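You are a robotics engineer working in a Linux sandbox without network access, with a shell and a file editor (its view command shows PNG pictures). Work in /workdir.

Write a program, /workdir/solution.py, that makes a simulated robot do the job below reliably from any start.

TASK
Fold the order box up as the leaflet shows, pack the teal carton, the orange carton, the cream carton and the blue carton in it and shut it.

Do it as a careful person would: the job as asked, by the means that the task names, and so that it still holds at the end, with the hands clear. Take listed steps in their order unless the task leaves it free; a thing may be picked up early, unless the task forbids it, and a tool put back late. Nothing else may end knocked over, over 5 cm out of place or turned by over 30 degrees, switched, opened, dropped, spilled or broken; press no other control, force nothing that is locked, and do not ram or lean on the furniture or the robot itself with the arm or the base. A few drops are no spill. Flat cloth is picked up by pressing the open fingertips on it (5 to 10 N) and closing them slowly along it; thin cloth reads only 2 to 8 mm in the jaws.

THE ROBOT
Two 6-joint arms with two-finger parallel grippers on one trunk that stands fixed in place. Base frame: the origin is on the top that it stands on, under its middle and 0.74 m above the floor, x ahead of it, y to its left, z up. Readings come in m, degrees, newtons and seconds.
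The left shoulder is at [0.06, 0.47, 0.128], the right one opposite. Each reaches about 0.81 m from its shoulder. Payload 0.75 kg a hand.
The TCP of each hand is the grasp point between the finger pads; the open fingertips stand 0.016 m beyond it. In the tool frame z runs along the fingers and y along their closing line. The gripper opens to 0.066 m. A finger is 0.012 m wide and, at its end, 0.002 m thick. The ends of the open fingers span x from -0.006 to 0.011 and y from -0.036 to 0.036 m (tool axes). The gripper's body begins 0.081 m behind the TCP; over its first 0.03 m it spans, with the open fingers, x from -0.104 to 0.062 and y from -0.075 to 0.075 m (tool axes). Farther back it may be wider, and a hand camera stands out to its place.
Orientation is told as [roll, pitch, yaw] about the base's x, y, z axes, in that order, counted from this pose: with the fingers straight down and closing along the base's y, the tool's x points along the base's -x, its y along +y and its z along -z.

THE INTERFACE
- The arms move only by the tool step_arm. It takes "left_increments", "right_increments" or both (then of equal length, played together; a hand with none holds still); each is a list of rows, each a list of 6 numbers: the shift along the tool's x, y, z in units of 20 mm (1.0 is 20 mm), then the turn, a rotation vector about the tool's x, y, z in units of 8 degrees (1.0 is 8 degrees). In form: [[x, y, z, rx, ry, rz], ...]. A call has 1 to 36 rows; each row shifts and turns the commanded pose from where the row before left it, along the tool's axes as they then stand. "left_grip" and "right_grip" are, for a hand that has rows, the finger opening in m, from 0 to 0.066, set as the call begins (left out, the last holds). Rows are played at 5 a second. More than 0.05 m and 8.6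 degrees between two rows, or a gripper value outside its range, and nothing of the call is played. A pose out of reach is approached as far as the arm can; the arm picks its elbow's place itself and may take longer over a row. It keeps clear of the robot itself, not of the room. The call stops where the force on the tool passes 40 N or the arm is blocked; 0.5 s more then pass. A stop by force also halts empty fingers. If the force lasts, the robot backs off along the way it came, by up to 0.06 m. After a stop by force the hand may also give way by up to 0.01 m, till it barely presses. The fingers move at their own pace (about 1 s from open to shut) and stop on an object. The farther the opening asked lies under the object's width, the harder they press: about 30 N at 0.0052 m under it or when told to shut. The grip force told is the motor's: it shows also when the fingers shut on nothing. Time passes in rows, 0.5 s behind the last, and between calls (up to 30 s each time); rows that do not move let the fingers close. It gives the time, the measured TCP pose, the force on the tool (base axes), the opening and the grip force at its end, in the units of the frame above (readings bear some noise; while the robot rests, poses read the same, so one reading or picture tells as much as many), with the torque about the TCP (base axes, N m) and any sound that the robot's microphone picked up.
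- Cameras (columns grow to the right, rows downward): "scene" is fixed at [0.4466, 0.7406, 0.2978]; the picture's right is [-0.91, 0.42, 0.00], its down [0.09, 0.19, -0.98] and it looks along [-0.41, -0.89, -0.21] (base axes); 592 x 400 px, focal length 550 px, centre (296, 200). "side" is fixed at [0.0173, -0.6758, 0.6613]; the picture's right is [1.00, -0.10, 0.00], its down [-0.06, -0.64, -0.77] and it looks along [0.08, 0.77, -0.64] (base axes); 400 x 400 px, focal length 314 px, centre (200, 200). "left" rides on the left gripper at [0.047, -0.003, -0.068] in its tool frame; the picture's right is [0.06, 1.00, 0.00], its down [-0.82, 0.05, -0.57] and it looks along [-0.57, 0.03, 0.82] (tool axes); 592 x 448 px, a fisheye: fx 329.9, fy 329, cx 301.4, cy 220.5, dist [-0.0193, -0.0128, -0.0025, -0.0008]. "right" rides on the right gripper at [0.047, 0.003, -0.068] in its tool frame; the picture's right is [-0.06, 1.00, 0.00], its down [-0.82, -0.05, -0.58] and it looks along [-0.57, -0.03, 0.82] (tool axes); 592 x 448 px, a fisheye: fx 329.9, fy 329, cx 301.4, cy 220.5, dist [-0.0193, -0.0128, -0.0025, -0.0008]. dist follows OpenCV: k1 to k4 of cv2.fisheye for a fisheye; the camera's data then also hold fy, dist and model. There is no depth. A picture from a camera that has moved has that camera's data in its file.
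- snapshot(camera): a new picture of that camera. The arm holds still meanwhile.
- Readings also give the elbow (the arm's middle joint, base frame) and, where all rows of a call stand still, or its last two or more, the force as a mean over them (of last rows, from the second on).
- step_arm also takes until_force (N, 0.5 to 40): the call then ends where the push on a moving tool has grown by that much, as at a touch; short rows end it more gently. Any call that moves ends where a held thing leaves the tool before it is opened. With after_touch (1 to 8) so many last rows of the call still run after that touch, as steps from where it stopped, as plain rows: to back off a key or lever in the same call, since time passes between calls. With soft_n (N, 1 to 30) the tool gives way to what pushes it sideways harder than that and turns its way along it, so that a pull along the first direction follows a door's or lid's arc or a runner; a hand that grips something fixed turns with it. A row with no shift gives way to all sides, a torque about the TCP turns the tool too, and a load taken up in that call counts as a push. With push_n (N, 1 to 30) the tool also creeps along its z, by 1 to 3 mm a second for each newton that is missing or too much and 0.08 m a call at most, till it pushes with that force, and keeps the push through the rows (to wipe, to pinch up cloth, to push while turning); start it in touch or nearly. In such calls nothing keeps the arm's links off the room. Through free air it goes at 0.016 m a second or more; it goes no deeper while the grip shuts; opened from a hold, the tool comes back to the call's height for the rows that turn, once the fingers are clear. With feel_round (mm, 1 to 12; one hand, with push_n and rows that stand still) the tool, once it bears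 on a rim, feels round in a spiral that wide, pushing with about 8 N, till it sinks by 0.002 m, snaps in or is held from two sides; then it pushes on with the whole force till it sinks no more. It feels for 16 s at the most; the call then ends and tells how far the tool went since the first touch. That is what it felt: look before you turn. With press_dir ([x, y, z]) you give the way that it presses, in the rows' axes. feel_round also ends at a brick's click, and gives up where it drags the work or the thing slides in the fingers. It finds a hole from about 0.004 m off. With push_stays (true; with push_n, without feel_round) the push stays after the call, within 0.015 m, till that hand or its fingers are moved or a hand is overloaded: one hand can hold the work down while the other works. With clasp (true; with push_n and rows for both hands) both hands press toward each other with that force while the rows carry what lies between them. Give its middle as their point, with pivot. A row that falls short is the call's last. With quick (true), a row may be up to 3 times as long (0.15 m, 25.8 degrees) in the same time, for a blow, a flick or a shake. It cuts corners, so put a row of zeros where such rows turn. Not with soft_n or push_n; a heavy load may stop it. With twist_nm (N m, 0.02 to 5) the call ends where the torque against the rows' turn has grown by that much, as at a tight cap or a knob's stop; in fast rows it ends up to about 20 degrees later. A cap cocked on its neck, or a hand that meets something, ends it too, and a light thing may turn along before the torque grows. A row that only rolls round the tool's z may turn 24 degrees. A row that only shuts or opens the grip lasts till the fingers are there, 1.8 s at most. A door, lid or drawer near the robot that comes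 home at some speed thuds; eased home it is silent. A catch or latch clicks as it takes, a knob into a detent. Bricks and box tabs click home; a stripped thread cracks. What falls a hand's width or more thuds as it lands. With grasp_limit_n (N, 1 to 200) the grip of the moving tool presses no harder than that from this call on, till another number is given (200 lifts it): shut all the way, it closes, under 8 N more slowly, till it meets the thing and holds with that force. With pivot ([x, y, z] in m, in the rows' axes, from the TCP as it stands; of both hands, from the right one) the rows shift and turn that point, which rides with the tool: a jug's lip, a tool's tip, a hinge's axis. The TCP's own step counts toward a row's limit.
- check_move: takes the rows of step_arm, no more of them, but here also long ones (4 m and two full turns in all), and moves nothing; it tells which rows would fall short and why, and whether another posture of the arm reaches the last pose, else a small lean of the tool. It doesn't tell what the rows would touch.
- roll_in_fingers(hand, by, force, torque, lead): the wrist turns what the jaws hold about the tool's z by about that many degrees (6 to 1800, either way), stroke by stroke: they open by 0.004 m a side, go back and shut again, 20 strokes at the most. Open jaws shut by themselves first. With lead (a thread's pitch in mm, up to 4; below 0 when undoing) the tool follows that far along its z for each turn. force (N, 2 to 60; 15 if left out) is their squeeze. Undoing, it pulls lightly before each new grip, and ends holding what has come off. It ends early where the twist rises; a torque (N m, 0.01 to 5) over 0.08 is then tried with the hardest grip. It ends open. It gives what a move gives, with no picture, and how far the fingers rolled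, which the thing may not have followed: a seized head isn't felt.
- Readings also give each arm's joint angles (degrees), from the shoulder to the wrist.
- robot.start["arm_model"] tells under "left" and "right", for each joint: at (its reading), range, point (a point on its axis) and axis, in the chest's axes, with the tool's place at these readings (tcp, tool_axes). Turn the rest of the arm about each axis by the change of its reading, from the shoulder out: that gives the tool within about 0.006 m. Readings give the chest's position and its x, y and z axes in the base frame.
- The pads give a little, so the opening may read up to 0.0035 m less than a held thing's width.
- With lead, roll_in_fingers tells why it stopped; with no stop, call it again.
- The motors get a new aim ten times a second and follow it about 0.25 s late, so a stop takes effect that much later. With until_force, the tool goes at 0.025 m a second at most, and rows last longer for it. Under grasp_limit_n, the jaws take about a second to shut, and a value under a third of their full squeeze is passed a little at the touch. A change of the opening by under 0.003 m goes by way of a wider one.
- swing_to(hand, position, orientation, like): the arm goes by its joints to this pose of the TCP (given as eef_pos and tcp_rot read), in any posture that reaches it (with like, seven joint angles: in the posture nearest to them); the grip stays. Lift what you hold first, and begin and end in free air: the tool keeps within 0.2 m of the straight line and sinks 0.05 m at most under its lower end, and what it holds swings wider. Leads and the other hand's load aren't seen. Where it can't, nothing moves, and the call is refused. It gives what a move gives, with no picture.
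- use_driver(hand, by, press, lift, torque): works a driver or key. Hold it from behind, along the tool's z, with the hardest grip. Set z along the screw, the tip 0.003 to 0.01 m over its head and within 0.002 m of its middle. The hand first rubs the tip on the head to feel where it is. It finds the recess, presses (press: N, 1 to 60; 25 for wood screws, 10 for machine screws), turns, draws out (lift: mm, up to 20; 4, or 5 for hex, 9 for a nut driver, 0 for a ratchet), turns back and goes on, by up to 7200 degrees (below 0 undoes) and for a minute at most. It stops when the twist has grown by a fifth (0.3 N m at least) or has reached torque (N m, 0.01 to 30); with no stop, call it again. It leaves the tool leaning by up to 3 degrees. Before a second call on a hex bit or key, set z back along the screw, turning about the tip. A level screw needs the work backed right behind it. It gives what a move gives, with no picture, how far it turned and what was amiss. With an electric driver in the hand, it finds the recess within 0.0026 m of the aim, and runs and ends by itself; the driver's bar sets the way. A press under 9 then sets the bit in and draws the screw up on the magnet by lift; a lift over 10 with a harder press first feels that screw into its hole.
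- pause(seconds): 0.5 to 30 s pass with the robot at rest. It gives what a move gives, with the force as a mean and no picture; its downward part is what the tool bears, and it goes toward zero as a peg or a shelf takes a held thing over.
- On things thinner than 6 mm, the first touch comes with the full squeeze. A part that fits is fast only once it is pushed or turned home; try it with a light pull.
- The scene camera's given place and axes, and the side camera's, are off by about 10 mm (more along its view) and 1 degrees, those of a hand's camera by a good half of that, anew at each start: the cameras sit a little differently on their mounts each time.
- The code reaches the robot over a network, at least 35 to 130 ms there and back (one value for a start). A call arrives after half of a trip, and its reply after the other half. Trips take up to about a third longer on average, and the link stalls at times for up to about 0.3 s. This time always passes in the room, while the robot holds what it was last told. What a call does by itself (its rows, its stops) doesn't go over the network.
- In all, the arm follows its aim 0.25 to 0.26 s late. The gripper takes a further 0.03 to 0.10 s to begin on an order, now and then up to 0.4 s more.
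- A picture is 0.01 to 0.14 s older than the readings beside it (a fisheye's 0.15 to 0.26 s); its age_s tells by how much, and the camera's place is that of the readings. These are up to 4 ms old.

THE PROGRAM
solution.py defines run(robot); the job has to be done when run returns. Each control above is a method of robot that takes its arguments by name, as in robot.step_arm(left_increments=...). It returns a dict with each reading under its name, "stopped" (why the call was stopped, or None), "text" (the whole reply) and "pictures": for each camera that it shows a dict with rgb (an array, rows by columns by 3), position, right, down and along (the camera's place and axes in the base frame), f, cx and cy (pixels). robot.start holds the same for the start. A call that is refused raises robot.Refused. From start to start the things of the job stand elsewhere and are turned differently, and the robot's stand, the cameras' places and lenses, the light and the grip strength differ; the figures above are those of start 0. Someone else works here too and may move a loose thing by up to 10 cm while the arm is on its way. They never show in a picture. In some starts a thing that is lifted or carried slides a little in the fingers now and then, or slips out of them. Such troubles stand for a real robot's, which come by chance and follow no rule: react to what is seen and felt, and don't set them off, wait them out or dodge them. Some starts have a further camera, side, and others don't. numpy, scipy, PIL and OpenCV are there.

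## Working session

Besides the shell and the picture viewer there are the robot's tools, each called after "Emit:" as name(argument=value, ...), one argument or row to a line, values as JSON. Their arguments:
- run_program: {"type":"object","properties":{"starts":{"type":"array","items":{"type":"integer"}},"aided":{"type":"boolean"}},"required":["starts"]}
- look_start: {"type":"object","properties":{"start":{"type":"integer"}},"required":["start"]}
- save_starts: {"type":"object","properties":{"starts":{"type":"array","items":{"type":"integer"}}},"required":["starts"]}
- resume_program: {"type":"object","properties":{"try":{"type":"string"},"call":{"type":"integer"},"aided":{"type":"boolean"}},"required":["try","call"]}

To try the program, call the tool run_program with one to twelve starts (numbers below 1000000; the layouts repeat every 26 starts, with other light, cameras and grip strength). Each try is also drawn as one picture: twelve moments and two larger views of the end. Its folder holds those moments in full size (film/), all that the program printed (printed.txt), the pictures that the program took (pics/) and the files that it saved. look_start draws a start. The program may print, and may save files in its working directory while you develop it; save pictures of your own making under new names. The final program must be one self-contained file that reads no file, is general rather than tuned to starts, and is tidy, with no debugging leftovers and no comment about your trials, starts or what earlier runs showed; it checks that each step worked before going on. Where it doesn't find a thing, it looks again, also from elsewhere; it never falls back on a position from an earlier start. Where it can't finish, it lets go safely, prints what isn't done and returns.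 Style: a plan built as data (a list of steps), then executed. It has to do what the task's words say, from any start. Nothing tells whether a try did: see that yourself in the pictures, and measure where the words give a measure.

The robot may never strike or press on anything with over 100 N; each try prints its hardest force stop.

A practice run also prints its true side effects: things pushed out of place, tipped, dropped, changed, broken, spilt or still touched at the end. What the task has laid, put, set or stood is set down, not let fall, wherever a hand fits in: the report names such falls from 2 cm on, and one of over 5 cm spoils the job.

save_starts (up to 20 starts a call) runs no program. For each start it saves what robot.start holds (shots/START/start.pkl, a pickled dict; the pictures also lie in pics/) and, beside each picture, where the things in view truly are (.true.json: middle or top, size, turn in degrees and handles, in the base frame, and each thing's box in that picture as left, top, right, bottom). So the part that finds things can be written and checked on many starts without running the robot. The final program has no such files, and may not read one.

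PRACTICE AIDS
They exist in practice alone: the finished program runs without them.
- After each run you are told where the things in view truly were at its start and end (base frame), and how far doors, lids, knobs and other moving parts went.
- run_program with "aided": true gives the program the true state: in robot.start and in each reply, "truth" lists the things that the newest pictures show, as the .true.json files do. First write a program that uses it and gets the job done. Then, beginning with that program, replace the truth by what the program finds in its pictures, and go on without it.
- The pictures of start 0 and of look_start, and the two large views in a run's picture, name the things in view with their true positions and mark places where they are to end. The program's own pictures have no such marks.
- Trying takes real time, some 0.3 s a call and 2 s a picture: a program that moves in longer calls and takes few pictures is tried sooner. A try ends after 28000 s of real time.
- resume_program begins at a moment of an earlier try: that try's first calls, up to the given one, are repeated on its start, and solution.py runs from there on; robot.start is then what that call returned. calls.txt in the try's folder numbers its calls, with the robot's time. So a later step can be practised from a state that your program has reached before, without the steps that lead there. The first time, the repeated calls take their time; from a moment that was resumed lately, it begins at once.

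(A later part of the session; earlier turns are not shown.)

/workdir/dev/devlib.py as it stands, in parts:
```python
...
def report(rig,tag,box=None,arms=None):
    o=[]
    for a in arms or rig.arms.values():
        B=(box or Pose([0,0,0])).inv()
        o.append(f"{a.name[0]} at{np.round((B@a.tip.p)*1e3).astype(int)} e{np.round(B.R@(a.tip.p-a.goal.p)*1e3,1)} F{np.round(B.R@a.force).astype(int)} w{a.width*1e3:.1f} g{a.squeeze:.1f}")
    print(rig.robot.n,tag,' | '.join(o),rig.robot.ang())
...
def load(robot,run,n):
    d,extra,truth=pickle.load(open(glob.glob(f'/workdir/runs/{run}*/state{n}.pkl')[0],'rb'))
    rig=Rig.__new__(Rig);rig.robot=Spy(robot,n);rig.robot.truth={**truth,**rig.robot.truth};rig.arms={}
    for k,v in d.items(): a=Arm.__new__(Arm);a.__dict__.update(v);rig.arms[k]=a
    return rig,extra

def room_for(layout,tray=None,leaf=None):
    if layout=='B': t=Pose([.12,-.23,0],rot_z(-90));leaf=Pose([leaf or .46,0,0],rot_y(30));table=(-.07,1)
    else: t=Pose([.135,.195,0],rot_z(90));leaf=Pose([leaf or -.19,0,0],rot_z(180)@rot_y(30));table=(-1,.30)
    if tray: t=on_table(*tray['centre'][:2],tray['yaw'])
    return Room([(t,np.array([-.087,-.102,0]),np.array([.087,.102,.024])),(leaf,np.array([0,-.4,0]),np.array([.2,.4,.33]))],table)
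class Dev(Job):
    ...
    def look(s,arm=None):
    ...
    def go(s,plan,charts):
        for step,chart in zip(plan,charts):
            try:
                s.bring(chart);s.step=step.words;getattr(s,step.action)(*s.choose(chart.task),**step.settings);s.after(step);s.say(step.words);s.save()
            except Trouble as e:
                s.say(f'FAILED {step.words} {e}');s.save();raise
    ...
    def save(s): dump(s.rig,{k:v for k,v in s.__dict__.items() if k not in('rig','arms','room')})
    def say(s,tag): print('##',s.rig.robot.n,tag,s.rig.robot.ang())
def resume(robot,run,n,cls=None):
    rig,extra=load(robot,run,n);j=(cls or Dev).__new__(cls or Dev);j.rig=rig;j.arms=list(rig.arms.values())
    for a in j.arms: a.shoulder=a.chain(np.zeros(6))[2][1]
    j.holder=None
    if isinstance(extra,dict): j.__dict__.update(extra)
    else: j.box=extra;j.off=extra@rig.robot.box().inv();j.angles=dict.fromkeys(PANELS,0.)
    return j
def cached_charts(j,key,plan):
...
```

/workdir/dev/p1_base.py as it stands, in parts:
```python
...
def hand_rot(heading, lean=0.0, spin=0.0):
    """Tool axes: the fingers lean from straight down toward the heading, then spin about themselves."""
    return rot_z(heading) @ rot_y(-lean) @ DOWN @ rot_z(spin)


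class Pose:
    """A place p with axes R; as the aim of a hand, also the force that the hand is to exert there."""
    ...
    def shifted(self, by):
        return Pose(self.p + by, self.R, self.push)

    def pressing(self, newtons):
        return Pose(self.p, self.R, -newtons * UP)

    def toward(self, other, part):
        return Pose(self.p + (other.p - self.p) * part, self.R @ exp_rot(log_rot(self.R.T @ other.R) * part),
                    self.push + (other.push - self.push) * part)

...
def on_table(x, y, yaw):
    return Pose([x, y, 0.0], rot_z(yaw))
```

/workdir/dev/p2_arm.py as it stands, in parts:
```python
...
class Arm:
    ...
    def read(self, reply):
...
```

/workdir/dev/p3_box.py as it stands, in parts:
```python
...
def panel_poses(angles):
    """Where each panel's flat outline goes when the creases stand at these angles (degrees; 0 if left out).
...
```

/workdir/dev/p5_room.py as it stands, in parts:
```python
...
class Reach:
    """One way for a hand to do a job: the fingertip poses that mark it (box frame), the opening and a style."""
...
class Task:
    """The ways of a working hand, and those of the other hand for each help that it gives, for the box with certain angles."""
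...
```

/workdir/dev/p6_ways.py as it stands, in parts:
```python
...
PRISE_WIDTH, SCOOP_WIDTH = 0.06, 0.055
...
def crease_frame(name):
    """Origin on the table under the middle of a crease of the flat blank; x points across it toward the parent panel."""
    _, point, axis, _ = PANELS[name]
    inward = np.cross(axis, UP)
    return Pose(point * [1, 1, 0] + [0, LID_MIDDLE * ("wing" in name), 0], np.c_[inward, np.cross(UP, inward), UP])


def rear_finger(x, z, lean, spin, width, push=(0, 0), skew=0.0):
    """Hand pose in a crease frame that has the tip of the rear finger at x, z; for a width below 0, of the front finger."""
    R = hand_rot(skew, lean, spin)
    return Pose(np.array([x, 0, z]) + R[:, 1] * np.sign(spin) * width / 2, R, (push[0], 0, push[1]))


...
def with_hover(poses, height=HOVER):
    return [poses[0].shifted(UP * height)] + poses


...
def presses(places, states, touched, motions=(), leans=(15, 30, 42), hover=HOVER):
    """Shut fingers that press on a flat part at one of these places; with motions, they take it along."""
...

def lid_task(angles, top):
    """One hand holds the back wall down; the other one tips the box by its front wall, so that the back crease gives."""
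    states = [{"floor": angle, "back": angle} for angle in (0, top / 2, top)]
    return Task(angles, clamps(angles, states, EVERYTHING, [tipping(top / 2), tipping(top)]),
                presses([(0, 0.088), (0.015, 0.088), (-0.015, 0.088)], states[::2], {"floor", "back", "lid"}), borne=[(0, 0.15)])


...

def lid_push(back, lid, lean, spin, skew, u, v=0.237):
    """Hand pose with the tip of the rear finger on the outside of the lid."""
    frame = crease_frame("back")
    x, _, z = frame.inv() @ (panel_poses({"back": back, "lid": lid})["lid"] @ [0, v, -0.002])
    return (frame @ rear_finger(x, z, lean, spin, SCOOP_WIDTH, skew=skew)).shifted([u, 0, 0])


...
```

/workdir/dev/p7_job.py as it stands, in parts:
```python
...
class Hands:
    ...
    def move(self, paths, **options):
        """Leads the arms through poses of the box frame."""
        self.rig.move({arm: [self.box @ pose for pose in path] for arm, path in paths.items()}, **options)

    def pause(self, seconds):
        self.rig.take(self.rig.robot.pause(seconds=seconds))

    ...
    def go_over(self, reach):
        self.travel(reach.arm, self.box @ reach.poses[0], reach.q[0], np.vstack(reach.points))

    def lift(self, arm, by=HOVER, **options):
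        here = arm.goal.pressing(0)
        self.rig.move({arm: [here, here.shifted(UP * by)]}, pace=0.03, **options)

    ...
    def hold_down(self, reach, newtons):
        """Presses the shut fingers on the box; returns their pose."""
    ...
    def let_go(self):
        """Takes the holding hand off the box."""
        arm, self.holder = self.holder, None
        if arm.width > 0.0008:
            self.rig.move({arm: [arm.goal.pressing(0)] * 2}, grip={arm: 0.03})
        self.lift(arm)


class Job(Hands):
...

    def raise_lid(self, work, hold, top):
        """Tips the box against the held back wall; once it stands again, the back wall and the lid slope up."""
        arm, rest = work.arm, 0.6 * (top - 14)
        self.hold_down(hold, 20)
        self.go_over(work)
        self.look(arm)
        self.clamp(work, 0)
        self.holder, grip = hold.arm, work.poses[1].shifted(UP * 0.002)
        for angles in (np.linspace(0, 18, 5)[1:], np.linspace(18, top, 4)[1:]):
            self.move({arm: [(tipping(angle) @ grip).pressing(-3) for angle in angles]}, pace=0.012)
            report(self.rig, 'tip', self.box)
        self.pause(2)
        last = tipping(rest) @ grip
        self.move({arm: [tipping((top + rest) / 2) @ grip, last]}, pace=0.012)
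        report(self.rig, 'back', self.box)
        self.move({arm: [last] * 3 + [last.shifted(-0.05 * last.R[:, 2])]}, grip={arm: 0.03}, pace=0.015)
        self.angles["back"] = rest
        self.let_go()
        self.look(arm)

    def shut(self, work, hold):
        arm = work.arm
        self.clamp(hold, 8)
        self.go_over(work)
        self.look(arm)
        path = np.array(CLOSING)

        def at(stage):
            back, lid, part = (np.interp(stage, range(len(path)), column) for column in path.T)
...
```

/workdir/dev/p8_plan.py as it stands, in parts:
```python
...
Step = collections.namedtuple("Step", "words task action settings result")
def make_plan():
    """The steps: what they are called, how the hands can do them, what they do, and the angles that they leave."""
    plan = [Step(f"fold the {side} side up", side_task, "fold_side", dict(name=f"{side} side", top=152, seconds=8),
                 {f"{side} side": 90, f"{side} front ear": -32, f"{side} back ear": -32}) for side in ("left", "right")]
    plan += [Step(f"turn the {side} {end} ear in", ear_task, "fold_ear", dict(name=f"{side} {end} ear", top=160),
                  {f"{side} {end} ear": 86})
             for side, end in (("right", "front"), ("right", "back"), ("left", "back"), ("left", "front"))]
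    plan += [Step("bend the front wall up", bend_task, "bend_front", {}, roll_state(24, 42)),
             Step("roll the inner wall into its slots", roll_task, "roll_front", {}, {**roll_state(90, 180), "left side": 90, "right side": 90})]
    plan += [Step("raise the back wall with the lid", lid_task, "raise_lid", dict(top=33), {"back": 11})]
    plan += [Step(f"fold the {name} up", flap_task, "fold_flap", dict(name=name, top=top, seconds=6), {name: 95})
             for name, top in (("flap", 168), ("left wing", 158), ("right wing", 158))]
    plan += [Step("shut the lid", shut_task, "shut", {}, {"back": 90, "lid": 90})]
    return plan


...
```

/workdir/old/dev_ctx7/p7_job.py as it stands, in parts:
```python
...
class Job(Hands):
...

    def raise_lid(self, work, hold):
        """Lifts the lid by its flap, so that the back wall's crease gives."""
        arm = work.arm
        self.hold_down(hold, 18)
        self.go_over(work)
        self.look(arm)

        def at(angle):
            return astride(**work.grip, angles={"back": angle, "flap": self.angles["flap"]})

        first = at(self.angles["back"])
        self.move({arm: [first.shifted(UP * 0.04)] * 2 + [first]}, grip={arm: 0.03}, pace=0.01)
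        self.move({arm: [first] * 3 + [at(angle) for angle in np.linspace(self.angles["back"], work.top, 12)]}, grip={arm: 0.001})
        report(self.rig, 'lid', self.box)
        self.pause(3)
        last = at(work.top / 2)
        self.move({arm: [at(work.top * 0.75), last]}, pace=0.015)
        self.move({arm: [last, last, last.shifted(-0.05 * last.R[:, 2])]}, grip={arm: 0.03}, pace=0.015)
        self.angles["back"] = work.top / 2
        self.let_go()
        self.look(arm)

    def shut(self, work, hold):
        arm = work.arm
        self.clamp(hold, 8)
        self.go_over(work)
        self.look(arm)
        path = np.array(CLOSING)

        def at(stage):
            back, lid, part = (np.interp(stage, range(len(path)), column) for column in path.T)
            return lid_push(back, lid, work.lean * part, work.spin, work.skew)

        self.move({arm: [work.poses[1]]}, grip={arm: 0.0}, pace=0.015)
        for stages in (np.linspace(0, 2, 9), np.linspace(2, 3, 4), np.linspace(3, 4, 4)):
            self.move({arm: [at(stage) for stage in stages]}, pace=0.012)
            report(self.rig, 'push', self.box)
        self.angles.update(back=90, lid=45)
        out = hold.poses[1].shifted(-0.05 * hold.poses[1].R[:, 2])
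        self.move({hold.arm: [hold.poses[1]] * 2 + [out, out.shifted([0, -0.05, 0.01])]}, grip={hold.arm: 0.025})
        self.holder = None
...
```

View /workdir/runs/048_start24/film.png

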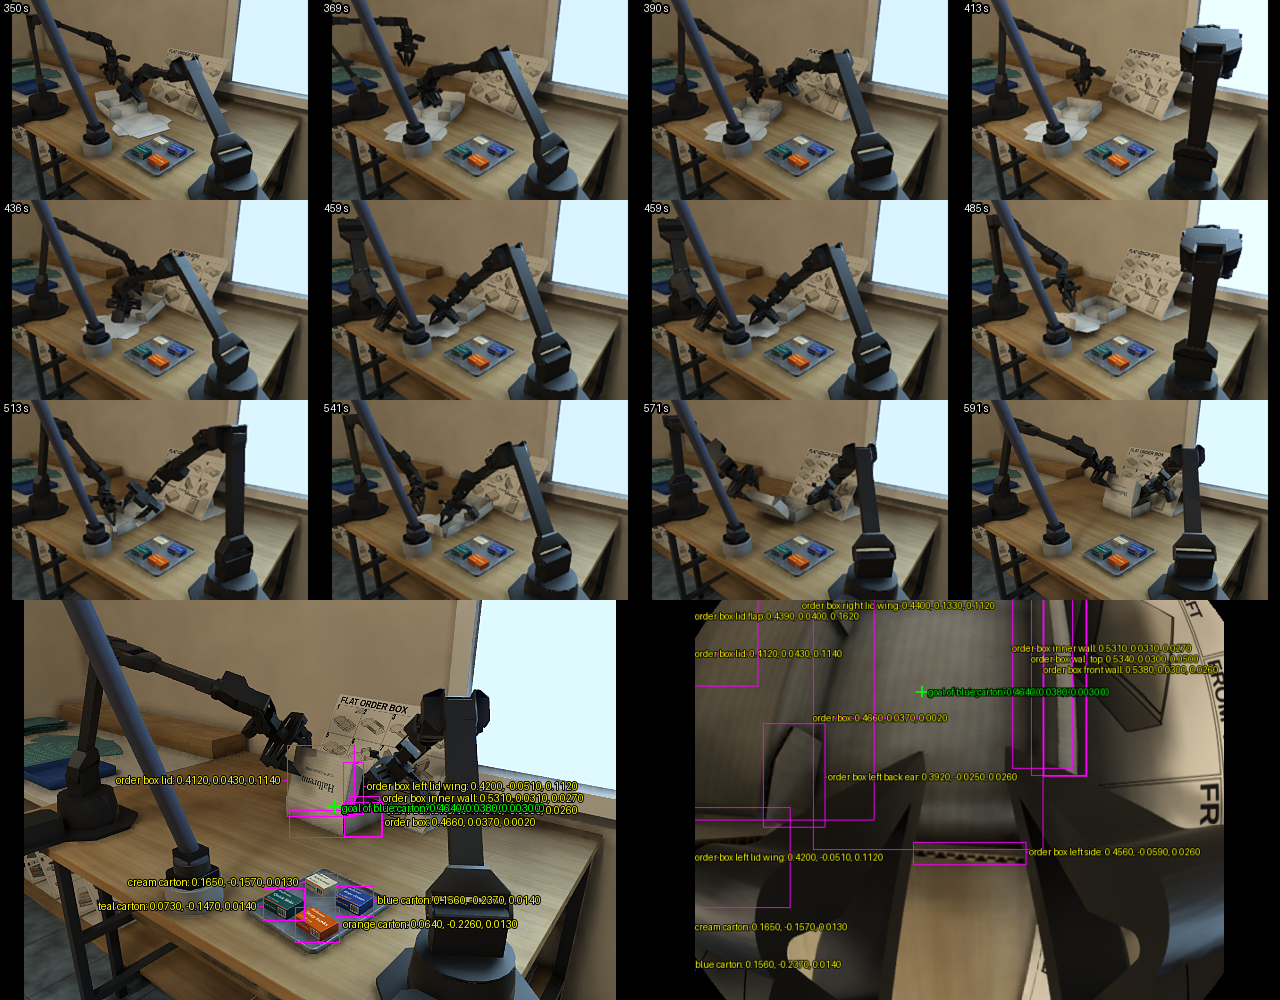

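```bash
cd /workdir
cat > tmp/ed.py <<'EOF'
def sub(f,a,b):
    s=open(f).read(); assert s.count(a)==1,(f,a,s.count(a)); open(f,'w').write(s.replace(a,b))
def between(f,a,b,new):
    s=open(f).read(); i=s.index(a); j=s.index(b,i) if b else len(s); open(f,'w').write(s[:i]+new+s[j:])
EOF
python3 - <<'EOF'
import sys; sys.path.insert(0,'tmp')
from ed import *
f='dev/p6_ways.py'
sub(f,'def lid_task(angles, top):','def tipping_task(angles, top):')
between(f,'def lid_push(',None,'''def lid_push(back, lid, lean, spin, skew, v, width):
    """Hand pose with the tip of the rear finger on the outside of the lid."""
    frame = crease_frame("back")
    x, _, z = frame.inv() @ (panel_poses({"back": back, "lid": lid})["lid"] @ [0, v, -0.002])
    return frame @ rear_finger(x, z, lean, spin, width, skew=skew)


RAISING = [(4, 0), (45, 0), (90, 0), (90, 27)]  # angles of the back wall and the lid
CLOSING = [(30, 0, 0), (60, 0, 0), (90, 0, 0.15), (90, 40, 0.5), (90, 65, 0.75), (90, 90, 1)]  # the same, and how far the hand has risen


def raising_task(angles):
    """A finger gets under the sloping lid and pushes it past upright, so that its crease gives too."""
    reaches = []
    for spin, skew, lean in itertools.product((90, -90), (0, 20, -20, 35, -35), (40, 32)):
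        style = dict(lean=lean, spin=spin, skew=skew, v=0.237, width=SCOOP_WIDTH)
        poses = [lid_push(*stage, **style) for stage in RAISING]
        reaches.append(Reach(with_hover([poses[0].shifted([0, 0.035, 0])] + poses), SCOOP_WIDTH,
                             abs(skew) / 8000 + (40 - lean) / 4000, style=style))
    states = [{}] * 3 + [{"back": back, "lid": lid} for back, lid in RAISING[1:]]
    return Task(angles, (reaches, states, {"lid", "flap"}),
                presses([(0, -0.01), (0.03, -0.01), (-0.03, -0.01), (0, -0.03)], states[2:], {"floor"}))


def shut_task(angles):
    """Shut fingers push the lid over, while the other hand stands against the front wall."""
    reaches = []
    for spin, skew, first, last in itertools.product((0, 90, -90), (0, 20, -20, 40, -40), (50, 40), (10, 30)):
        poses = [lid_push(back, lid, first + (last - first) * part, spin, skew, 0.222, 0) for back, lid, part in CLOSING]
        reaches.append(Reach(with_hover([poses[0].shifted([0, 0.025, 0])] + poses, 0.04), 0.0, abs(skew) / 8000 + (50 - first) / 5000))
    states = [{}] * 3 + [{"back": back, "lid": lid} for back, lid, _ in CLOSING[1:]]
    stops = []
    for spin, skew, lean in itertools.product((0, 90, -90, 180), (0, 25, -25, 45, -45), (32, 42, 52)):
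        pose = Pose([0, -0.077, 0.036], hand_rot(90 + skew, lean, spin))
        stops.append(Reach([pose.shifted([0, -0.012, 0.05]), pose], 0.0, abs(skew) / 8000))
    return Task(angles, (reaches, states, {"lid", "flap"}), (stops, states[2::2] + states[-1:], {"front", "top", "inner"}))
''')
f='dev/p8_plan.py'
sub(f,'Step("raise the back wall with the lid", lid_task, "raise_lid", dict(top=33), {"back": 11})','Step("crease the back wall", tipping_task, "crease_back", dict(top=33), {"back": 11})')
sub(f,'    plan += [Step("shut','    plan += [Step("raise the lid", raising_task, "raise_lid", {}, {"back": 48, "lid": 6})]\n    plan += [Step("shut')
f='dev/p7_job.py'
sub(f,'def raise_lid(self, work, hold, top)','def crease_back(self, work, hold, top)')
between(f,'    def shut(',None,'''    def raise_lid(self, work, hold):
        arm = work.arm
        self.hold_down(hold, 16)
        self.go_over(work)
        self.look(arm)
        arc = [lid_push(*stage, **work.style) for a, b in zip(RAISING, RAISING[1:]) for stage in np.linspace(a, b, 4, endpoint=False)]
        self.move({arm: [work.poses[1], work.poses[2]]}, grip={arm: SCOOP_WIDTH}, pace=0.012)
        self.move({arm: arc + work.poses[-1:]}, pace=0.018)
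        report(self.rig, 'raised', self.box)
        self.pause(4)
        self.move({arm: arc[:2:-1] + [arc[3].shifted([0, 0.04, 0]), arc[3].shifted([0, 0.05, 0.04])]}, pace=0.025)
        self.angles.update(back=48, lid=6)
        self.let_go()
        self.look(arm)

    def shut(self, work, stop):
        arm = work.arm
        self.go_over(stop)
        self.look(stop.arm)
        self.move({stop.arm: [stop.poses[1].shifted([0, -0.012, 0]), stop.poses[1]]}, grip={stop.arm: 0.0}, pace=0.012)
        self.holder = stop.arm
        self.go_over(work)
        self.move({arm: work.poses[1:3]}, grip={arm: 0.0}, pace=0.012)

        def at(stage):
            back, lid = (np.interp(stage, range(len(CLOSING)), column) for column in np.transpose(CLOSING)[:2])
            i = min(int(stage), len(CLOSING) - 2)
            return Pose(lid_push(back, lid, 0, 0, 0, 0.222, 0).p, work.poses[i + 2].toward(work.poses[i + 3], stage - i).R)

        for stages in (np.linspace(0, 1, 4), np.linspace(1, 1.5, 3), np.linspace(1.5, 2, 3), np.linspace(2, 2.5, 3), np.linspace(2.5, 3, 3), np.linspace(3, 4, 4)):
            self.move({arm: [at(stage) for stage in stages[1:]]}, pace=0.015)
            report(self.rig, 'push', self.box)
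        for stage in np.linspace(4, 5, 6)[1:]:
            self.move({arm: [at(stage)]}, pace=0.006)
            report(self.rig, f'push {stage:.1f}', self.box, [arm])
        self.move({arm: [at(5).pressing(8)]}); report(self.rig, 'press', self.box, [arm])
        self.pause(5)
        self.move({arm: [at(4.8)]}); report(self.rig, 'ease', self.box, [arm])
        self.move({arm: [at(4.5)]}); report(self.rig, 'ease', self.box, [arm])
        self.lift(arm)
        self.angles.update(back=90, lid=90)
        self.move({stop.arm: [stop.poses[1].shifted([0, -0.012, 0]), stop.poses[0]]})
        self.holder = None
        self.look(arm)
''')
EOF
cat > solution.py <<'EOF'
import sys; sys.path.insert(0,'/workdir/dev')
import devlib; from devlib import *
def script(j,first=0,last=99):
    j.room=room_for('B',dict(centre=[.116,-.192],yaw=-96),.49);plan=make_plan();charts=cached_charts(j,24,plan)
    j.go(plan[first:last],charts[first:last])
def run(robot):
    j=resume(robot,'048_start24',280)
    script(j,12); j.pause(10); j.look(); j.say('end')
if __name__=='__main__':
    from fake import Dry
    j=Dry(24); j.box=on_table(.367,.074,90)
    for s in make_plan()[:12]: j.angles.update(s.result)
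    script(j,12)
EOF
time OMP_NUM_THREADS=1 python3 solution.py 2>&1 | tail -60
```

```text
   shift [367.  74.] 90 -> [340.  80.] 120 3
   use room 20 l c0 [ 40 -68  25] z[ 0.  0. -1.] x[ 1. -0.  0.] q5 64
   use room 7 r c2 [  7 252  27] z[ 0.2 -0.6 -0.8] x[ 0.9  0.3 -0. ] q5 27 || l c7 [  0 -30   3] z[ 0.   0.3 -1. ] x[-0.   1.   0.3] q5 70
## 15 raise the lid t=37 cpu=118
   use room 14 r c0 [  0 229  74] z[ 0.  -0.8 -0.6] x[ 1.  0. -0.] q5 48 || l c0 [  0 -77  36] z[ 0.   0.7 -0.7] x[-0.  -0.7 -0.7] q5 95
## 35 shut the lid t=70 cpu=118
real	1m58.666s
user	1m58.113s
sys	0m0.359s
```

Emit:
resume_program(
  try="048_start24",
  call=280,
  aided=true,
)

```text
start 24: the program ran to its end; ended at 638 s after 44 calls; force stops 0; side effects: order lid is still touched; picture: runs/049_start24/film.png
truly, at the start (base frame, m): order box middle [0.165, 0.116, 0.002], turned -100.0 degrees; teal carton middle [0.073, -0.147, 0.014], turned -93.0 degrees; order box inside top [0.167, 0.116, 0.003], turned -100.0 degrees; orange carton middle [0.064, -0.226, 0.013], turned -99.0 degrees; cream carton middle [0.165, -0.157, 0.013], turned -99.0 degrees; blue carton middle [0.156, -0.237, 0.014], turned -93.0 degrees; order box left back ear middle [0.28, 0.218, 0.002], turned to 0.0 degrees (shut 90.0, open 0.0); order box left lid wing middle [0.37, 0.191, 0.002], turned to 0.0 degrees (shut 90.0, open 0.0); order box left side middle [0.186, 0.235, 0.002], turned to 0.0 degrees (shut 90.0, open 0.0); order box left front ear middle [0.09, 0.252, 0.002], turned to -0.0 degrees (shut 90.0, open 0.0); order box lid middle [0.348, 0.084, 0.002], turned to 0.0 degrees (shut 90.0, open 0.0); order box back wall middle [0.259, 0.099, 0.002], turned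 to -0.0 degrees (shut 90.0, open 0.0)
truly, at the end (base frame, m): order box middle [0.353, 0.083, 0.002], turned 120.0 degrees; teal carton middle [0.073, -0.147, 0.014], turned -93.0 degrees; order box inside top [0.351, 0.082, 0.003], turned 120.0 degrees; orange carton middle [0.064, -0.226, 0.013], turned -99.0 degrees; cream carton middle [0.165, -0.157, 0.013], turned -99.0 degrees; blue carton middle [0.156, -0.237, 0.014], turned -93.0 degrees; order box lid flap middle [0.385, 0.101, 0.122], turned to 79.3 degrees (shut 90.0, open 0.0); order box wall top middle [0.412, 0.117, 0.05], turned to 79.7 degrees (shut 90.0, open 0.0); order box lid middle [0.327, 0.068, 0.092], turned to 60.1 degrees (shut 90.0, open 0.0); order box front wall middle [0.415, 0.118, 0.026], turned to 89.5 degrees (shut 90.0, open 0.0); order box inner wall middle [0.409, 0.115, 0.027], turned to 99.3 degrees (shut 90.0, open 0.0); order box left front ear middle [0.445, 0.058, 0.026], turned to 89.6 degrees (shut 90.0, open 0.0); order box left lid wing middle [0.385, -0.005, 0.08], turned to 88.1 degrees (shut 90.0, open 0.0); order box right lid wing middle [0.294, 0.155, 0.08], turned to 89.5 degrees (shut 90.0, open 0.0); order box right side middle [0.305, 0.166, 0.026], turned to 89.9 degrees (shut 90.0, open 0.0); order box left side middle [0.401, -0.002, 0.026], turned to 89.2 degrees (shut 90.0, open 0.0)
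truly, parts that move: order box left back ear turns from 90 (shut) to 0 (open) degrees: 0 at the start, 0 to 90 on the way, 85 at the end; order box left lid wing turns from 90 (shut) to 0 (open) degrees: 0 at the start, 0 to 150.1 on the way, 88.1 at the end; order box left side turns from 90 (shut) to 0 (open) degrees: 0 at the start, 0 to 89.2 on the way, 89.2 at the end; order box left front ear turns from 90 (shut) to 0 (open) degrees: -0 at the start, -0 to 89.6 on the way, 89.6 at the end; order box lid turns from 90 (shut) to 0 (open) degrees: 0 at the start, -2.5 to 84.1 on the way, 60.1 at the end; order box back wall turns from 90 (shut) to 0 (open) degrees: -0 at the start, -0.1 to 90.6 on the way, 79.8 at the end; order box wall top turns from 90 (shut) to 0 (open) degrees: 87.7 at the start, 79.7 to 87.7 on the way, 79.7 at the end; order box inner wall turns from 90 (shut) to 0 (open) degrees: 91.4 at the start, 91.4 to 99.3 on the way, 99.3 at the end
07] 119.0 t4 lbe=85? llw=88 ls=89? lfe=90? l=16 bw=90 fw=90 wt=81 iw=98 rbe=86? rs=90 rlw=90 rfe=90 lf=82
308 push l at[  1 -75  31] e[ 1.4  1.8 -5.1] F[-9 -5 -2] w0.0 g23.0 | r at[  1  11 130] e[0.6 2.7 0.2] F[-8 13  0] w0.0 g25.9 box [0.347, 0.076, 0.007] 119.0 t5 lbe=85? llw=88 ls=89? lfe=90? l=36 bw=90 fw=90 wt=81 iw=98 rbe=86? rs=90 rlw=90 rfe=90 lf=82
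309 push l at[  1 -75  31] e[ 1.5  1.6 -5. ] F[-8 -6 -2] w0.0 g22.9 | r at[  1 -18  96] e[ 1.1  2.2 -0.2] F[-10  14  -1] w0.0 g26.3 box [0.346, 0.077, 0.009] 119.0 t6 lbe=85? llw=88 ls=89 lfe=90? l=64 bw=90 fw=90 wt=81 iw=98 rbe=86? rs=90? rlw=90 rfe=90 lf=82
310 push 4.2 r at[  1 -21  88] e[1.4 2.9 0.1] F[-10  15   0] w0.0 g25.7 box [0.348, 0.078, 0.003] 119.0 t1 lbe=85? llw=88 ls=89 lfe=90? l=68 bw=90 fw=90 wt=81 iw=98 rbe=86? rs=90? rlw=90 rfe=90 lf=82
311 push 4.4 r at[  2 -24  81] e[1.8 2.8 1.1] F[-9 15 -1] w0.0 g25.7 box [0.349, 0.078, 0.002] 119.0 t0 lbe=85? llw=88 ls=89 lfe=90? l=73 bw=90 fw=90 wt=81 iw=98 rbe=86? rs=90? rlw=90 rfe=90 lf=82
312 push 4.6 r at[  3 -26  79] e[2.8 2.3 8.3] F[-8 12  4] w0.0 g25.6 box [0.349, 0.079, 0.002] 119.0 t0 lbe=85? llw=88 ls=89 lfe=90? l=74 bw=90 fw=90 wt=81 iw=98 rbe=86? rs=90? rlw=90 rfe=90 lf=81
313 push 4.8 r at[  5 -29  79] e[ 4.8  1.3 16.6] F[-8 15  8] w0.0 g25.8 box [0.35, 0.082, 0.002] 119.0 t0 lbe=85? llw=88 ls=89 lfe=90? l=74 bw=90 fw=89 wt=81 iw=98 rbe=86? rs=90? rlw=90 rfe=90 lf=81
314 push 5.0 r at[  6 -31  79] e[ 6.2  0.1 25.6] F[-9 16 13] w0.0 g25.4 box [0.351, 0.084, 0.002] 119.0 t0 lbe=85? llw=88 ls=89 lfe=90? l=74 bw=91 fw=89 wt=81 iw=98 rbe=86? rs=90? rlw=90 rfe=90 lf=80
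315 press r at[  7 -31  79] e[ 6.6 -0.1 25.4] F[ 0  4 24] w0.0 g25.2 box [0.351, 0.084, 0.002] 119.0 t0 lbe=85? llw=88 ls=89 lfe=90? l=74 bw=90 fw=89 wt=81 iw=98 rbe=86? rs=90? rlw=90 rfe=90 lf=80
317 ease r at[  6 -27  66] e[6.  3.6 3.7] F[ 10 -10   4] w0.0 g25.9 box [0.345, 0.08, 0.002] 120.0 t0 lbe=85? llw=88 ls=89 lfe=90? l=82 bw=90 fw=90 wt=80 iw=99 rbe=86? rs=90? rlw=90 rfe=90 lf=60
318 ease r at[  3 -26  71] e[ 2.7  1.8 -4.6] F[ 11 -15   1] w0.0 g25.8 box [0.345, 0.077, 0.002] 120.0 t0 lbe=85? llw=88 ls=89 lfe=90? l=79 bw=90 fw=90 wt=80 iw=99 rbe=86? rs=90? rlw=90 rfe=90 lf=67
## 321 shut the lid box [0.349, 0.08, 0.002] 120.0 t0 lbe=85? llw=88 ls=89 lfe=90? l=61 bw=81 fw=90 wt=80 iw=99 rbe=86? rs=90 rlw=90 rfe=90? lf=79
STATE 321
## 324 end box [0.353, 0.083, 0.002] 120.0 t0 lbe=85? llw=88 ls=89 lfe=90 l=60 bw=80? fw=90 wt=80 iw=99 rbe=86? rs=90 rlw=90 rfe=90? lf=79
```

```bash
cd /workdir; cat runs/049_start24/printed.txt | sed -e 's/ lbe=[0-9?]*//; s/ rbe=[0-9?]*//; s/ lfe=[0-9?]*//; s/ rfe=[0-9?]*//; s/ ls=[0-9?]*//; s/ rs=[0-9?]*//; s/ fw=[0-9?]*//; s/ wt=[0-9?]*//; s/ iw=[0-9?]*//' | cut -c1-230 | head -16; ls start0/pics; ls tmp/*.png | head -30
```

```text
   shift [362.  73.] 90 -> [340.  80.] 120 3
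   use room 20 l c0 [ 40 -68  25] z[ 0.  0. -1.] x[ 1. -0.  0.] q5 65
   use room 7 r c2 [  7 252  27] z[ 0.2 -0.6 -0.8] x[ 0.9  0.3 -0. ] q5 27 || l c7 [  0 -30   3] z[ 0.   0.3 -1. ] x[-0.   1.   0.3] q5 71
294 raised l at[  0 -24   4] e[ 0.8  4.8 -0.4] F[-3  0 19] w0.0 g23.1 | r at[  8   4 173] e[ 0.6  2.9 -0.3] F[-8 13 -3] w55.1 g0.4 box [0.349, 0.075, 0.002] 120.0 t0 llw=88? l=25 bw=90 rlw=90? lf=100
## 298 raise the lid box [0.349, 0.076, 0.002] 120.0 t0 llw=88? l=7 bw=33? rlw=90? lf=82
STATE 298
   use room 14 r c0 [  0 229  74] z[ 0.  -0.8 -0.6] x[ 1.  0. -0.] q5 48 || l c0 [  0 -77  36] z[ 0.   0.5 -0.8] x[-1.  0. -0.] q5 89
304 push l at[  2 -75  30] e[ 1.9  2.2 -6.4] F[-10  -7  -2] w0.0 g23.3 | r at[ -2 152 128] e[-2.3  1.9 -1.6] F[-6  4 -2] w0.0 g25.6 box [0.349, 0.076, 0.002] 120.0 t0 llw=88 l=10 bw=33? rlw=90 lf=82
305 push l at[  2 -75  30] e[ 1.8  2.2 -5.8] F[-10  -6  -2] w0.0 g23.5 | r at[  0 116 144] e[-0.5  2.4 -1.8] F[-8  7 -1] w0.0 g25.6 box [0.349, 0.076, 0.002] 120.0 t0 llw=88 l=12 bw=33? rlw=90 lf=82
306 push l at[  2 -75  30] e[ 1.8  2.2 -5.7] F[-9 -6 -2] w0.0 g23.3 | r at[ -1  77 151] e[-0.9  1.9 -1.1] F[-7  8 -2] w0.0 g25.5 box [0.347, 0.075, 0.007] 120.0 t4 llw=88 l=14 bw=76 rlw=90 lf=82
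307 push l at[  2 -75  31] e[ 1.7  2.  -5.5] F[-9 -6 -3] w0.0 g23.0 | r at[  0  40 146] e[ 0.2  0.7 -0.7] F[-8  9 -2] w0.0 g26.0 box [0.347, 0.076, 0.007] 119.0 t4 llw=88 l=16 bw=90 rlw=90 lf=82
308 push l at[  1 -75  31] e[ 1.4  1.8 -5.1] F[-9 -5 -2] w0.0 g23.0 | r at[  1  11 130] e[0.6 2.7 0.2] F[-8 13  0] w0.0 g25.9 box [0.347, 0.076, 0.007] 119.0 t5 llw=88 l=36 bw=90 rlw=90 lf=82
309 push l at[  1 -75  31] e[ 1.5  1.6 -5. ] F[-8 -6 -2] w0.0 g22.9 | r at[  1 -18  96] e[ 1.1  2.2 -0.2] F[-10  14  -1] w0.0 g26.3 box [0.346, 0.077, 0.009] 119.0 t6 llw=88 l=64 bw=90 rlw=90 lf=82
310 push 4.2 r at[  1 -21  88] e[1.4 2.9 0.1] F[-10  15   0] w0.0 g25.7 box [0.348, 0.078, 0.003] 119.0 t1 llw=88 l=68 bw=90 rlw=90 lf=82
311 push 4.4 r at[  2 -24  81] e[1.8 2.8 1.1] F[-9 15 -1] w0.0 g25.7 box [0.349, 0.078, 0.002] 119.0 t0 llw=88 l=73 bw=90 rlw=90 lf=82
312 push 4.6 r at[  3 -26  79] e[2.8 2.3 8.3] F[-8 12  4] w0.0 g25.6 box [0.349, 0.079, 0.002] 119.0 t0 llw=88 l=74 bw=90 rlw=90 lf=81
000_left.json
000_left.png
000_right.json
000_right.png
000_scene.json
000_scene.png
000_side.json
000_side.png
tmp/a.png
tmp/b.png
tmp/mosaic.png
tmp/scene0.png
tmp/scene18.png
tmp/scene27.png
tmp/scene9.png
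tmp/side0.png
```

View /workdir/runs/049_start24/film.png

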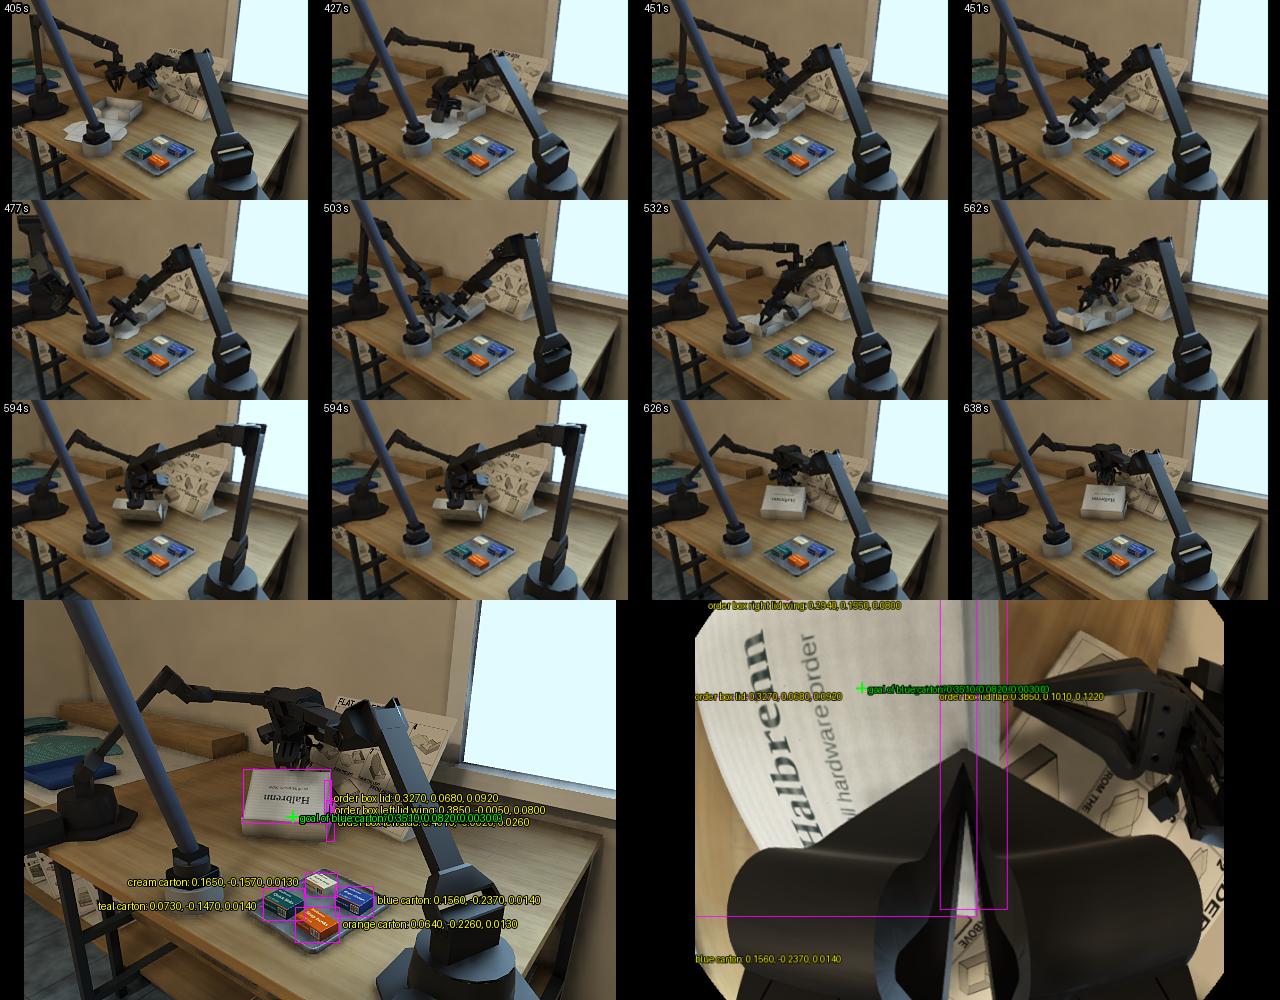

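```bash
cd /workdir; python3 - <<'EOF'
import sys; sys.path.insert(0,'tmp')
from ed import *
f='dev/p7_job.py'
sub(f,"        self.move({arm: arc[:2:-1] + [arc[3].shifted([0, 0.04, 0]), arc[3].shifted([0, 0.05, 0.04])]}, pace=0.025)\n",
"        last = lid_push(62, 0, **work.style)\n        self.move({arm: arc[:5:-1] + [last, last.shifted(-0.05 * last.R[:, 2])]}, pace=0.025)\n")
sub(f,"""        self.lift(arm)
        self.angles.update(back=90, lid=90)""","""        self.move({arm: [at(stage) for stage in np.linspace(4.5, 2, 10)]}); report(self.rig, 'ease', self.box, [arm])
        self.angles.update(back=90, lid=90)""")
EOF
time OMP_NUM_THREADS=1 python3 solution.py 2>&1 | tail -6
```

```text
   shift [367.  74.] 90 -> [340.  80.] 120 3
   use room 20 l c0 [ 40 -68  25] z[ 0.  0. -1.] x[ 1. -0.  0.] q5 64
   use room 7 r c2 [  7 252  27] z[ 0.2 -0.6 -0.8] x[ 0.9  0.3 -0. ] q5 27 || l c7 [  0 -30   3] z[ 0.   0.3 -1. ] x[-0.   1.   0.3] q5 70
## 15 raise the lid t=36 cpu=3
   use room 14 r c0 [  0 229  74] z[ 0.  -0.8 -0.6] x[ 1.  0. -0.] q5 48 || l c0 [  0 -77  36] z[ 0.   0.7 -0.7] x[-0.  -0.7 -0.7] q5 95
## 35 shut the lid t=70 cpu=3
real	0m3.332s
user	0m3.006s
sys	0m0.243s
```

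Emit:
resume_program(
  try="048_start24",
  call=280,
  aided=true,
)

```text
start 24: the program ran to its end; ended at 639 s after 44 calls; force stops 0; side effects: none; picture: runs/050_start24/film.png
truly, at the start (base frame, m): order box middle [0.165, 0.116, 0.002], turned -100.0 degrees; teal carton middle [0.073, -0.147, 0.014], turned -93.0 degrees; order box inside top [0.167, 0.116, 0.003], turned -100.0 degrees; orange carton middle [0.064, -0.226, 0.013], turned -99.0 degrees; cream carton middle [0.165, -0.157, 0.013], turned -99.0 degrees; blue carton middle [0.156, -0.237, 0.014], turned -93.0 degrees; order box left back ear middle [0.28, 0.218, 0.002], turned to 0.0 degrees (shut 90.0, open 0.0); order box left lid wing middle [0.37, 0.191, 0.002], turned to 0.0 degrees (shut 90.0, open 0.0); order box left side middle [0.186, 0.235, 0.002], turned to 0.0 degrees (shut 90.0, open 0.0); order box left front ear middle [0.09, 0.252, 0.002], turned to -0.0 degrees (shut 90.0, open 0.0); order box lid middle [0.348, 0.084, 0.002], turned to 0.0 degrees (shut 90.0, open 0.0); order box back wall middle [0.259, 0.099, 0.002], turned to -0.0 degrees (shut 90.0, open 0.0)
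truly, at the end (base frame, m): order box middle [0.348, 0.077, 0.002], turned 118.0 degrees; teal carton middle [0.073, -0.147, 0.014], turned -93.0 degrees; order box inside top [0.346, 0.076, 0.003], turned 118.0 degrees; orange carton middle [0.064, -0.226, 0.013], turned -99.0 degrees; cream carton middle [0.165, -0.157, 0.013], turned -99.0 degrees; blue carton middle [0.156, -0.237, 0.014], turned -93.0 degrees; order box lid flap middle [0.31, 0.056, 0.157], turned to 100.5 degrees (shut 90.0, open 0.0); order box wall top middle [0.408, 0.109, 0.05], turned to 81.1 degrees (shut 90.0, open 0.0); order box lid middle [0.277, 0.038, 0.103], turned to 55.5 degrees (shut 90.0, open 0.0); order box front wall middle [0.411, 0.111, 0.026], turned to 89.5 degrees (shut 90.0, open 0.0); order box inner wall middle [0.405, 0.108, 0.027], turned to 97.9 degrees (shut 90.0, open 0.0); order box left lid wing middle [0.337, -0.034, 0.1], turned to 88.1 degrees (shut 90.0, open 0.0); order box right lid wing middle [0.249, 0.128, 0.1], turned to 89.5 degrees (shut 90.0, open 0.0); order box back wall middle [0.272, 0.036, 0.021], turned to 52.3 degrees (shut 90.0, open 0.0); order box left back ear middle [0.32, -0.018, 0.026], turned to 86.8 degrees (shut 90.0, open 0.0); order box right side middle [0.302, 0.162, 0.026], turned to 89.9 degrees (shut 90.0, open 0.0)
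truly, parts that move: order box left back ear turns from 90 (shut) to 0 (open) degrees: 0 at the start, 0 to 86.8 on the way, 86.8 at the end; order box left lid wing turns from 90 (shut) to 0 (open) degrees: 0 at the start, 0 to 88.2 on the way, 88.1 at the end; order box left side turns from 90 (shut) to 0 (open) degrees: 0 at the start, 0 to 89.6 on the way, 89.6 at the end; order box left front ear turns from 90 (shut) to 0 (open) degrees: -0 at the start, -0 to 89.6 on the way, 89.6 at the end; order box lid turns from 90 (shut) to 0 (open) degrees: 0 at the start, -2.5 to 92.7 on the way, 55.5 at the end; order box back wall turns from 90 (shut) to 0 (open) degrees: -0 at the start, -0 to 90.5 on the way, 52.3 at the end; order box lid flap turns from 90 (shut) to 0 (open) degrees: 100.7 at the start, 99.9 to 100.7 on the way, 100.5 at the end; order box right lid wing turns from 90 (shut) to 0 (open) degrees: 89.6 at the start, 89.5 to 89.6 on the way, 89.5 at the end
3] F[-9 13  0] w0.0 g25.9 box [0.345, 0.077, 0.009] 118.0 t6 lbe=86? llw=88 ls=89? lfe=90 l=36 bw=90 fw=90 wt=81 iw=98 rbe=86? rs=90? rlw=90 rfe=90 lf=100
309 push l at[  2 -76  31] e[ 1.8  1.3 -5.2] F[-9 -6 -2] w0.0 g22.9 | r at[  1 -17  97] e[1.4 2.7 0.6] F[-10  14  -1] w0.0 g26.3 box [0.344, 0.078, 0.011] 118.0 t7 lbe=86? llw=88 ls=89? lfe=90 l=64 bw=90 fw=90 wt=81 iw=98 rbe=86? rs=90? rlw=90 rfe=90 lf=100
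310 push 4.2 r at[  2 -21  88] e[2.1 2.9 0.3] F[-10  15   0] w0.0 g25.7 box [0.346, 0.078, 0.005] 118.0 t3 lbe=86? llw=88 ls=89? lfe=90 l=68 bw=90 fw=90 wt=81 iw=98 rbe=86? rs=90? rlw=90 rfe=90 lf=100
311 push 4.4 r at[  2 -24  81] e[2.  2.7 1.1] F[-9 15 -1] w0.0 g26.1 box [0.348, 0.079, 0.002] 118.0 t0 lbe=86? llw=88 ls=89? lfe=90 l=72 bw=90 fw=90 wt=81 iw=98 rbe=86? rs=90? rlw=90 rfe=90 lf=100
312 push 4.6 r at[  2 -26  73] e[1.9 2.4 2.5] F[-8 12  1] w0.0 g25.9 box [0.348, 0.079, 0.002] 118.0 t0 lbe=86? llw=88 ls=89? lfe=90 l=77 bw=90 fw=90 wt=81 iw=98 rbe=86? rs=90? rlw=90 rfe=90 lf=100
313 push 4.8 r at[  1 -28  64] e[1.1 2.4 2.4] F[-9 13  1] w0.0 g26.3 box [0.348, 0.078, 0.002] 118.0 t0 lbe=86? llw=88 ls=89? lfe=90 l=82 bw=90 fw=90 wt=81 iw=98 rbe=86? rs=90? rlw=90 rfe=90 lf=100
314 push 5.0 r at[  1 -29  55] e[1.3 2.4 2.3] F[-8 12  2] w0.0 g25.5 box [0.348, 0.078, 0.002] 118.0 t0 lbe=86? llw=88 ls=89 lfe=90 l=87 bw=90 fw=90 wt=81 iw=98 rbe=86? rs=90? rlw=90? rfe=90 lf=100
315 press r at[ -1 -26  46] e[-1.   4.6 -7. ] F[ 3 -2 12] w0.0 g25.4 box [0.347, 0.076, 0.002] 118.0 t0 lbe=86? llw=88 ls=90 lfe=90 l=93 bw=90 fw=90 wt=81 iw=98 rbe=86? rs=90? rlw=90? rfe=90 lf=100
317 ease r at[ -1 -29  56] e[-0.9  1.5 -5.6] F[ 12 -15   0] w0.0 g24.9 box [0.347, 0.077, 0.002] 118.0 t0 lbe=86? llw=88 ls=90 lfe=90 l=88 bw=90 fw=90 wt=81 iw=98 rbe=86? rs=90? rlw=90? rfe=90 lf=101
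318 ease r at[ -1 -28  69] e[-0.8 -0.1 -5.9] F[ 10 -15   0] w0.0 g26.0 box [0.348, 0.077, 0.002] 118.0 t0 lbe=86? llw=88 ls=90 lfe=90 l=83 bw=90? fw=90 wt=81 iw=98 rbe=86? rs=90? rlw=90 rfe=90 lf=101
319 ease r at[ -1  77 148] e[-1.2  2.1 -3.5] F[10 -8 -1] w0.0 g26.3 box [0.348, 0.077, 0.002] 118.0 t0 lbe=86? llw=88 ls=90? lfe=90 l=56 bw=90? fw=90 wt=81 iw=98 rbe=86? rs=90 rlw=90 rfe=90 lf=100
## 321 shut the lid box [0.348, 0.077, 0.002] 118.0 t0 lbe=87 llw=88 ls=90? lfe=90 l=56 bw=52 fw=90 wt=81 iw=98 rbe=86? rs=90? rlw=90 rfe=90? lf=100
STATE 321
## 324 end box [0.348, 0.077, 0.002] 118.0 t0 lbe=87 llw=88 ls=90? lfe=90? l=56 bw=52 fw=90 wt=81 iw=98 rbe=86? rs=90 rlw=90 rfe=90? lf=100
```

```bash
cd /workdir
ls runs | head -60; ls runs/001*/pics runs/002*/pics runs/003*/pics 2>/dev/null | head -40; python3 - <<'EOF'
import json
t=json.load(open('/workdir/shots/24/pics/000_scene.true.json')) if __import__('os').path.exists('/workdir/shots/24/pics/000_scene.true.json') else None
import glob
print(glob.glob('/workdir/shots/24/*'))
EOF
```

```text
003_start2
004_start2
005_start2
006_start0
006_start2
007_start2
008_start2
009_start2
010_start2
011_start2
012_start2
013_start2
014_start2
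015_start2
016_start2
017_start2
018_start24
019_start24
020_start24
021_start24
022_start24
023_start24
024_start24
025_start24
026_start24
027_start24
028_start24
029_start24
030_start24
031_start24
032_start24
033_start24
034_start24
035_start24
036_start24
037_start24
038_start24
039_start24
040_start24
041_start24
042_start24
043_start24
044_start24
045_start24
046_start24
047_start0
047_start1
047_start2
047_start3
047_start4
047_start6
048_start24
049_start24
050_start24
runs/003_start2/pics:
000_left.json
000_left.png
000_right.json
000_right.png
000_scene.json
000_scene.png
000_side.json
000_side.png
['/workdir/shots/24/start.pkl', '/workdir/shots/24/pics']
```

```bash
cd /workdir; ls runs/050_start24 runs/050_start24/pics; ls pics | head; python3 - <<'EOF'
from PIL import Image
import glob
fs=sorted(glob.glob('/workdir/shots/*/pics/000_*.png'),key=lambda f:int(f.split('/')[3]))
B=[2,3,6,7,9,10,11,14,15,18,19,22,24]
ims=[Image.open(f'/workdir/shots/{n}/pics/000_{c}.png').resize((296,224)) for n in B[:10] for c in ('left','right')]
M=Image.new('RGB',(296*5,224*4))
for i,im in enumerate(ims): M.paste(im,(296*(i%5),224*(i//5)))
M.save('tmp/a.png')
EOF
```

```text
runs/050_start24:
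calls.txt
film
film.png
log.pkl
pics
printed.txt
solution.py
state298.pkl
state321.pkl
view287.pkl
view292.pkl
view298.pkl
view300.pkl
view321.pkl
view323.pkl
view324.pkl

runs/050_start24/pics:
328_left.json
328_left.png
335_left.json
335_left.png
340_right.json
340_right.png
347_right.json
347_right.png
349_left.json
349_left.png
371_right.json
371_right.png
373_left.json
373_left.png
374_right.json
374_right.png
```

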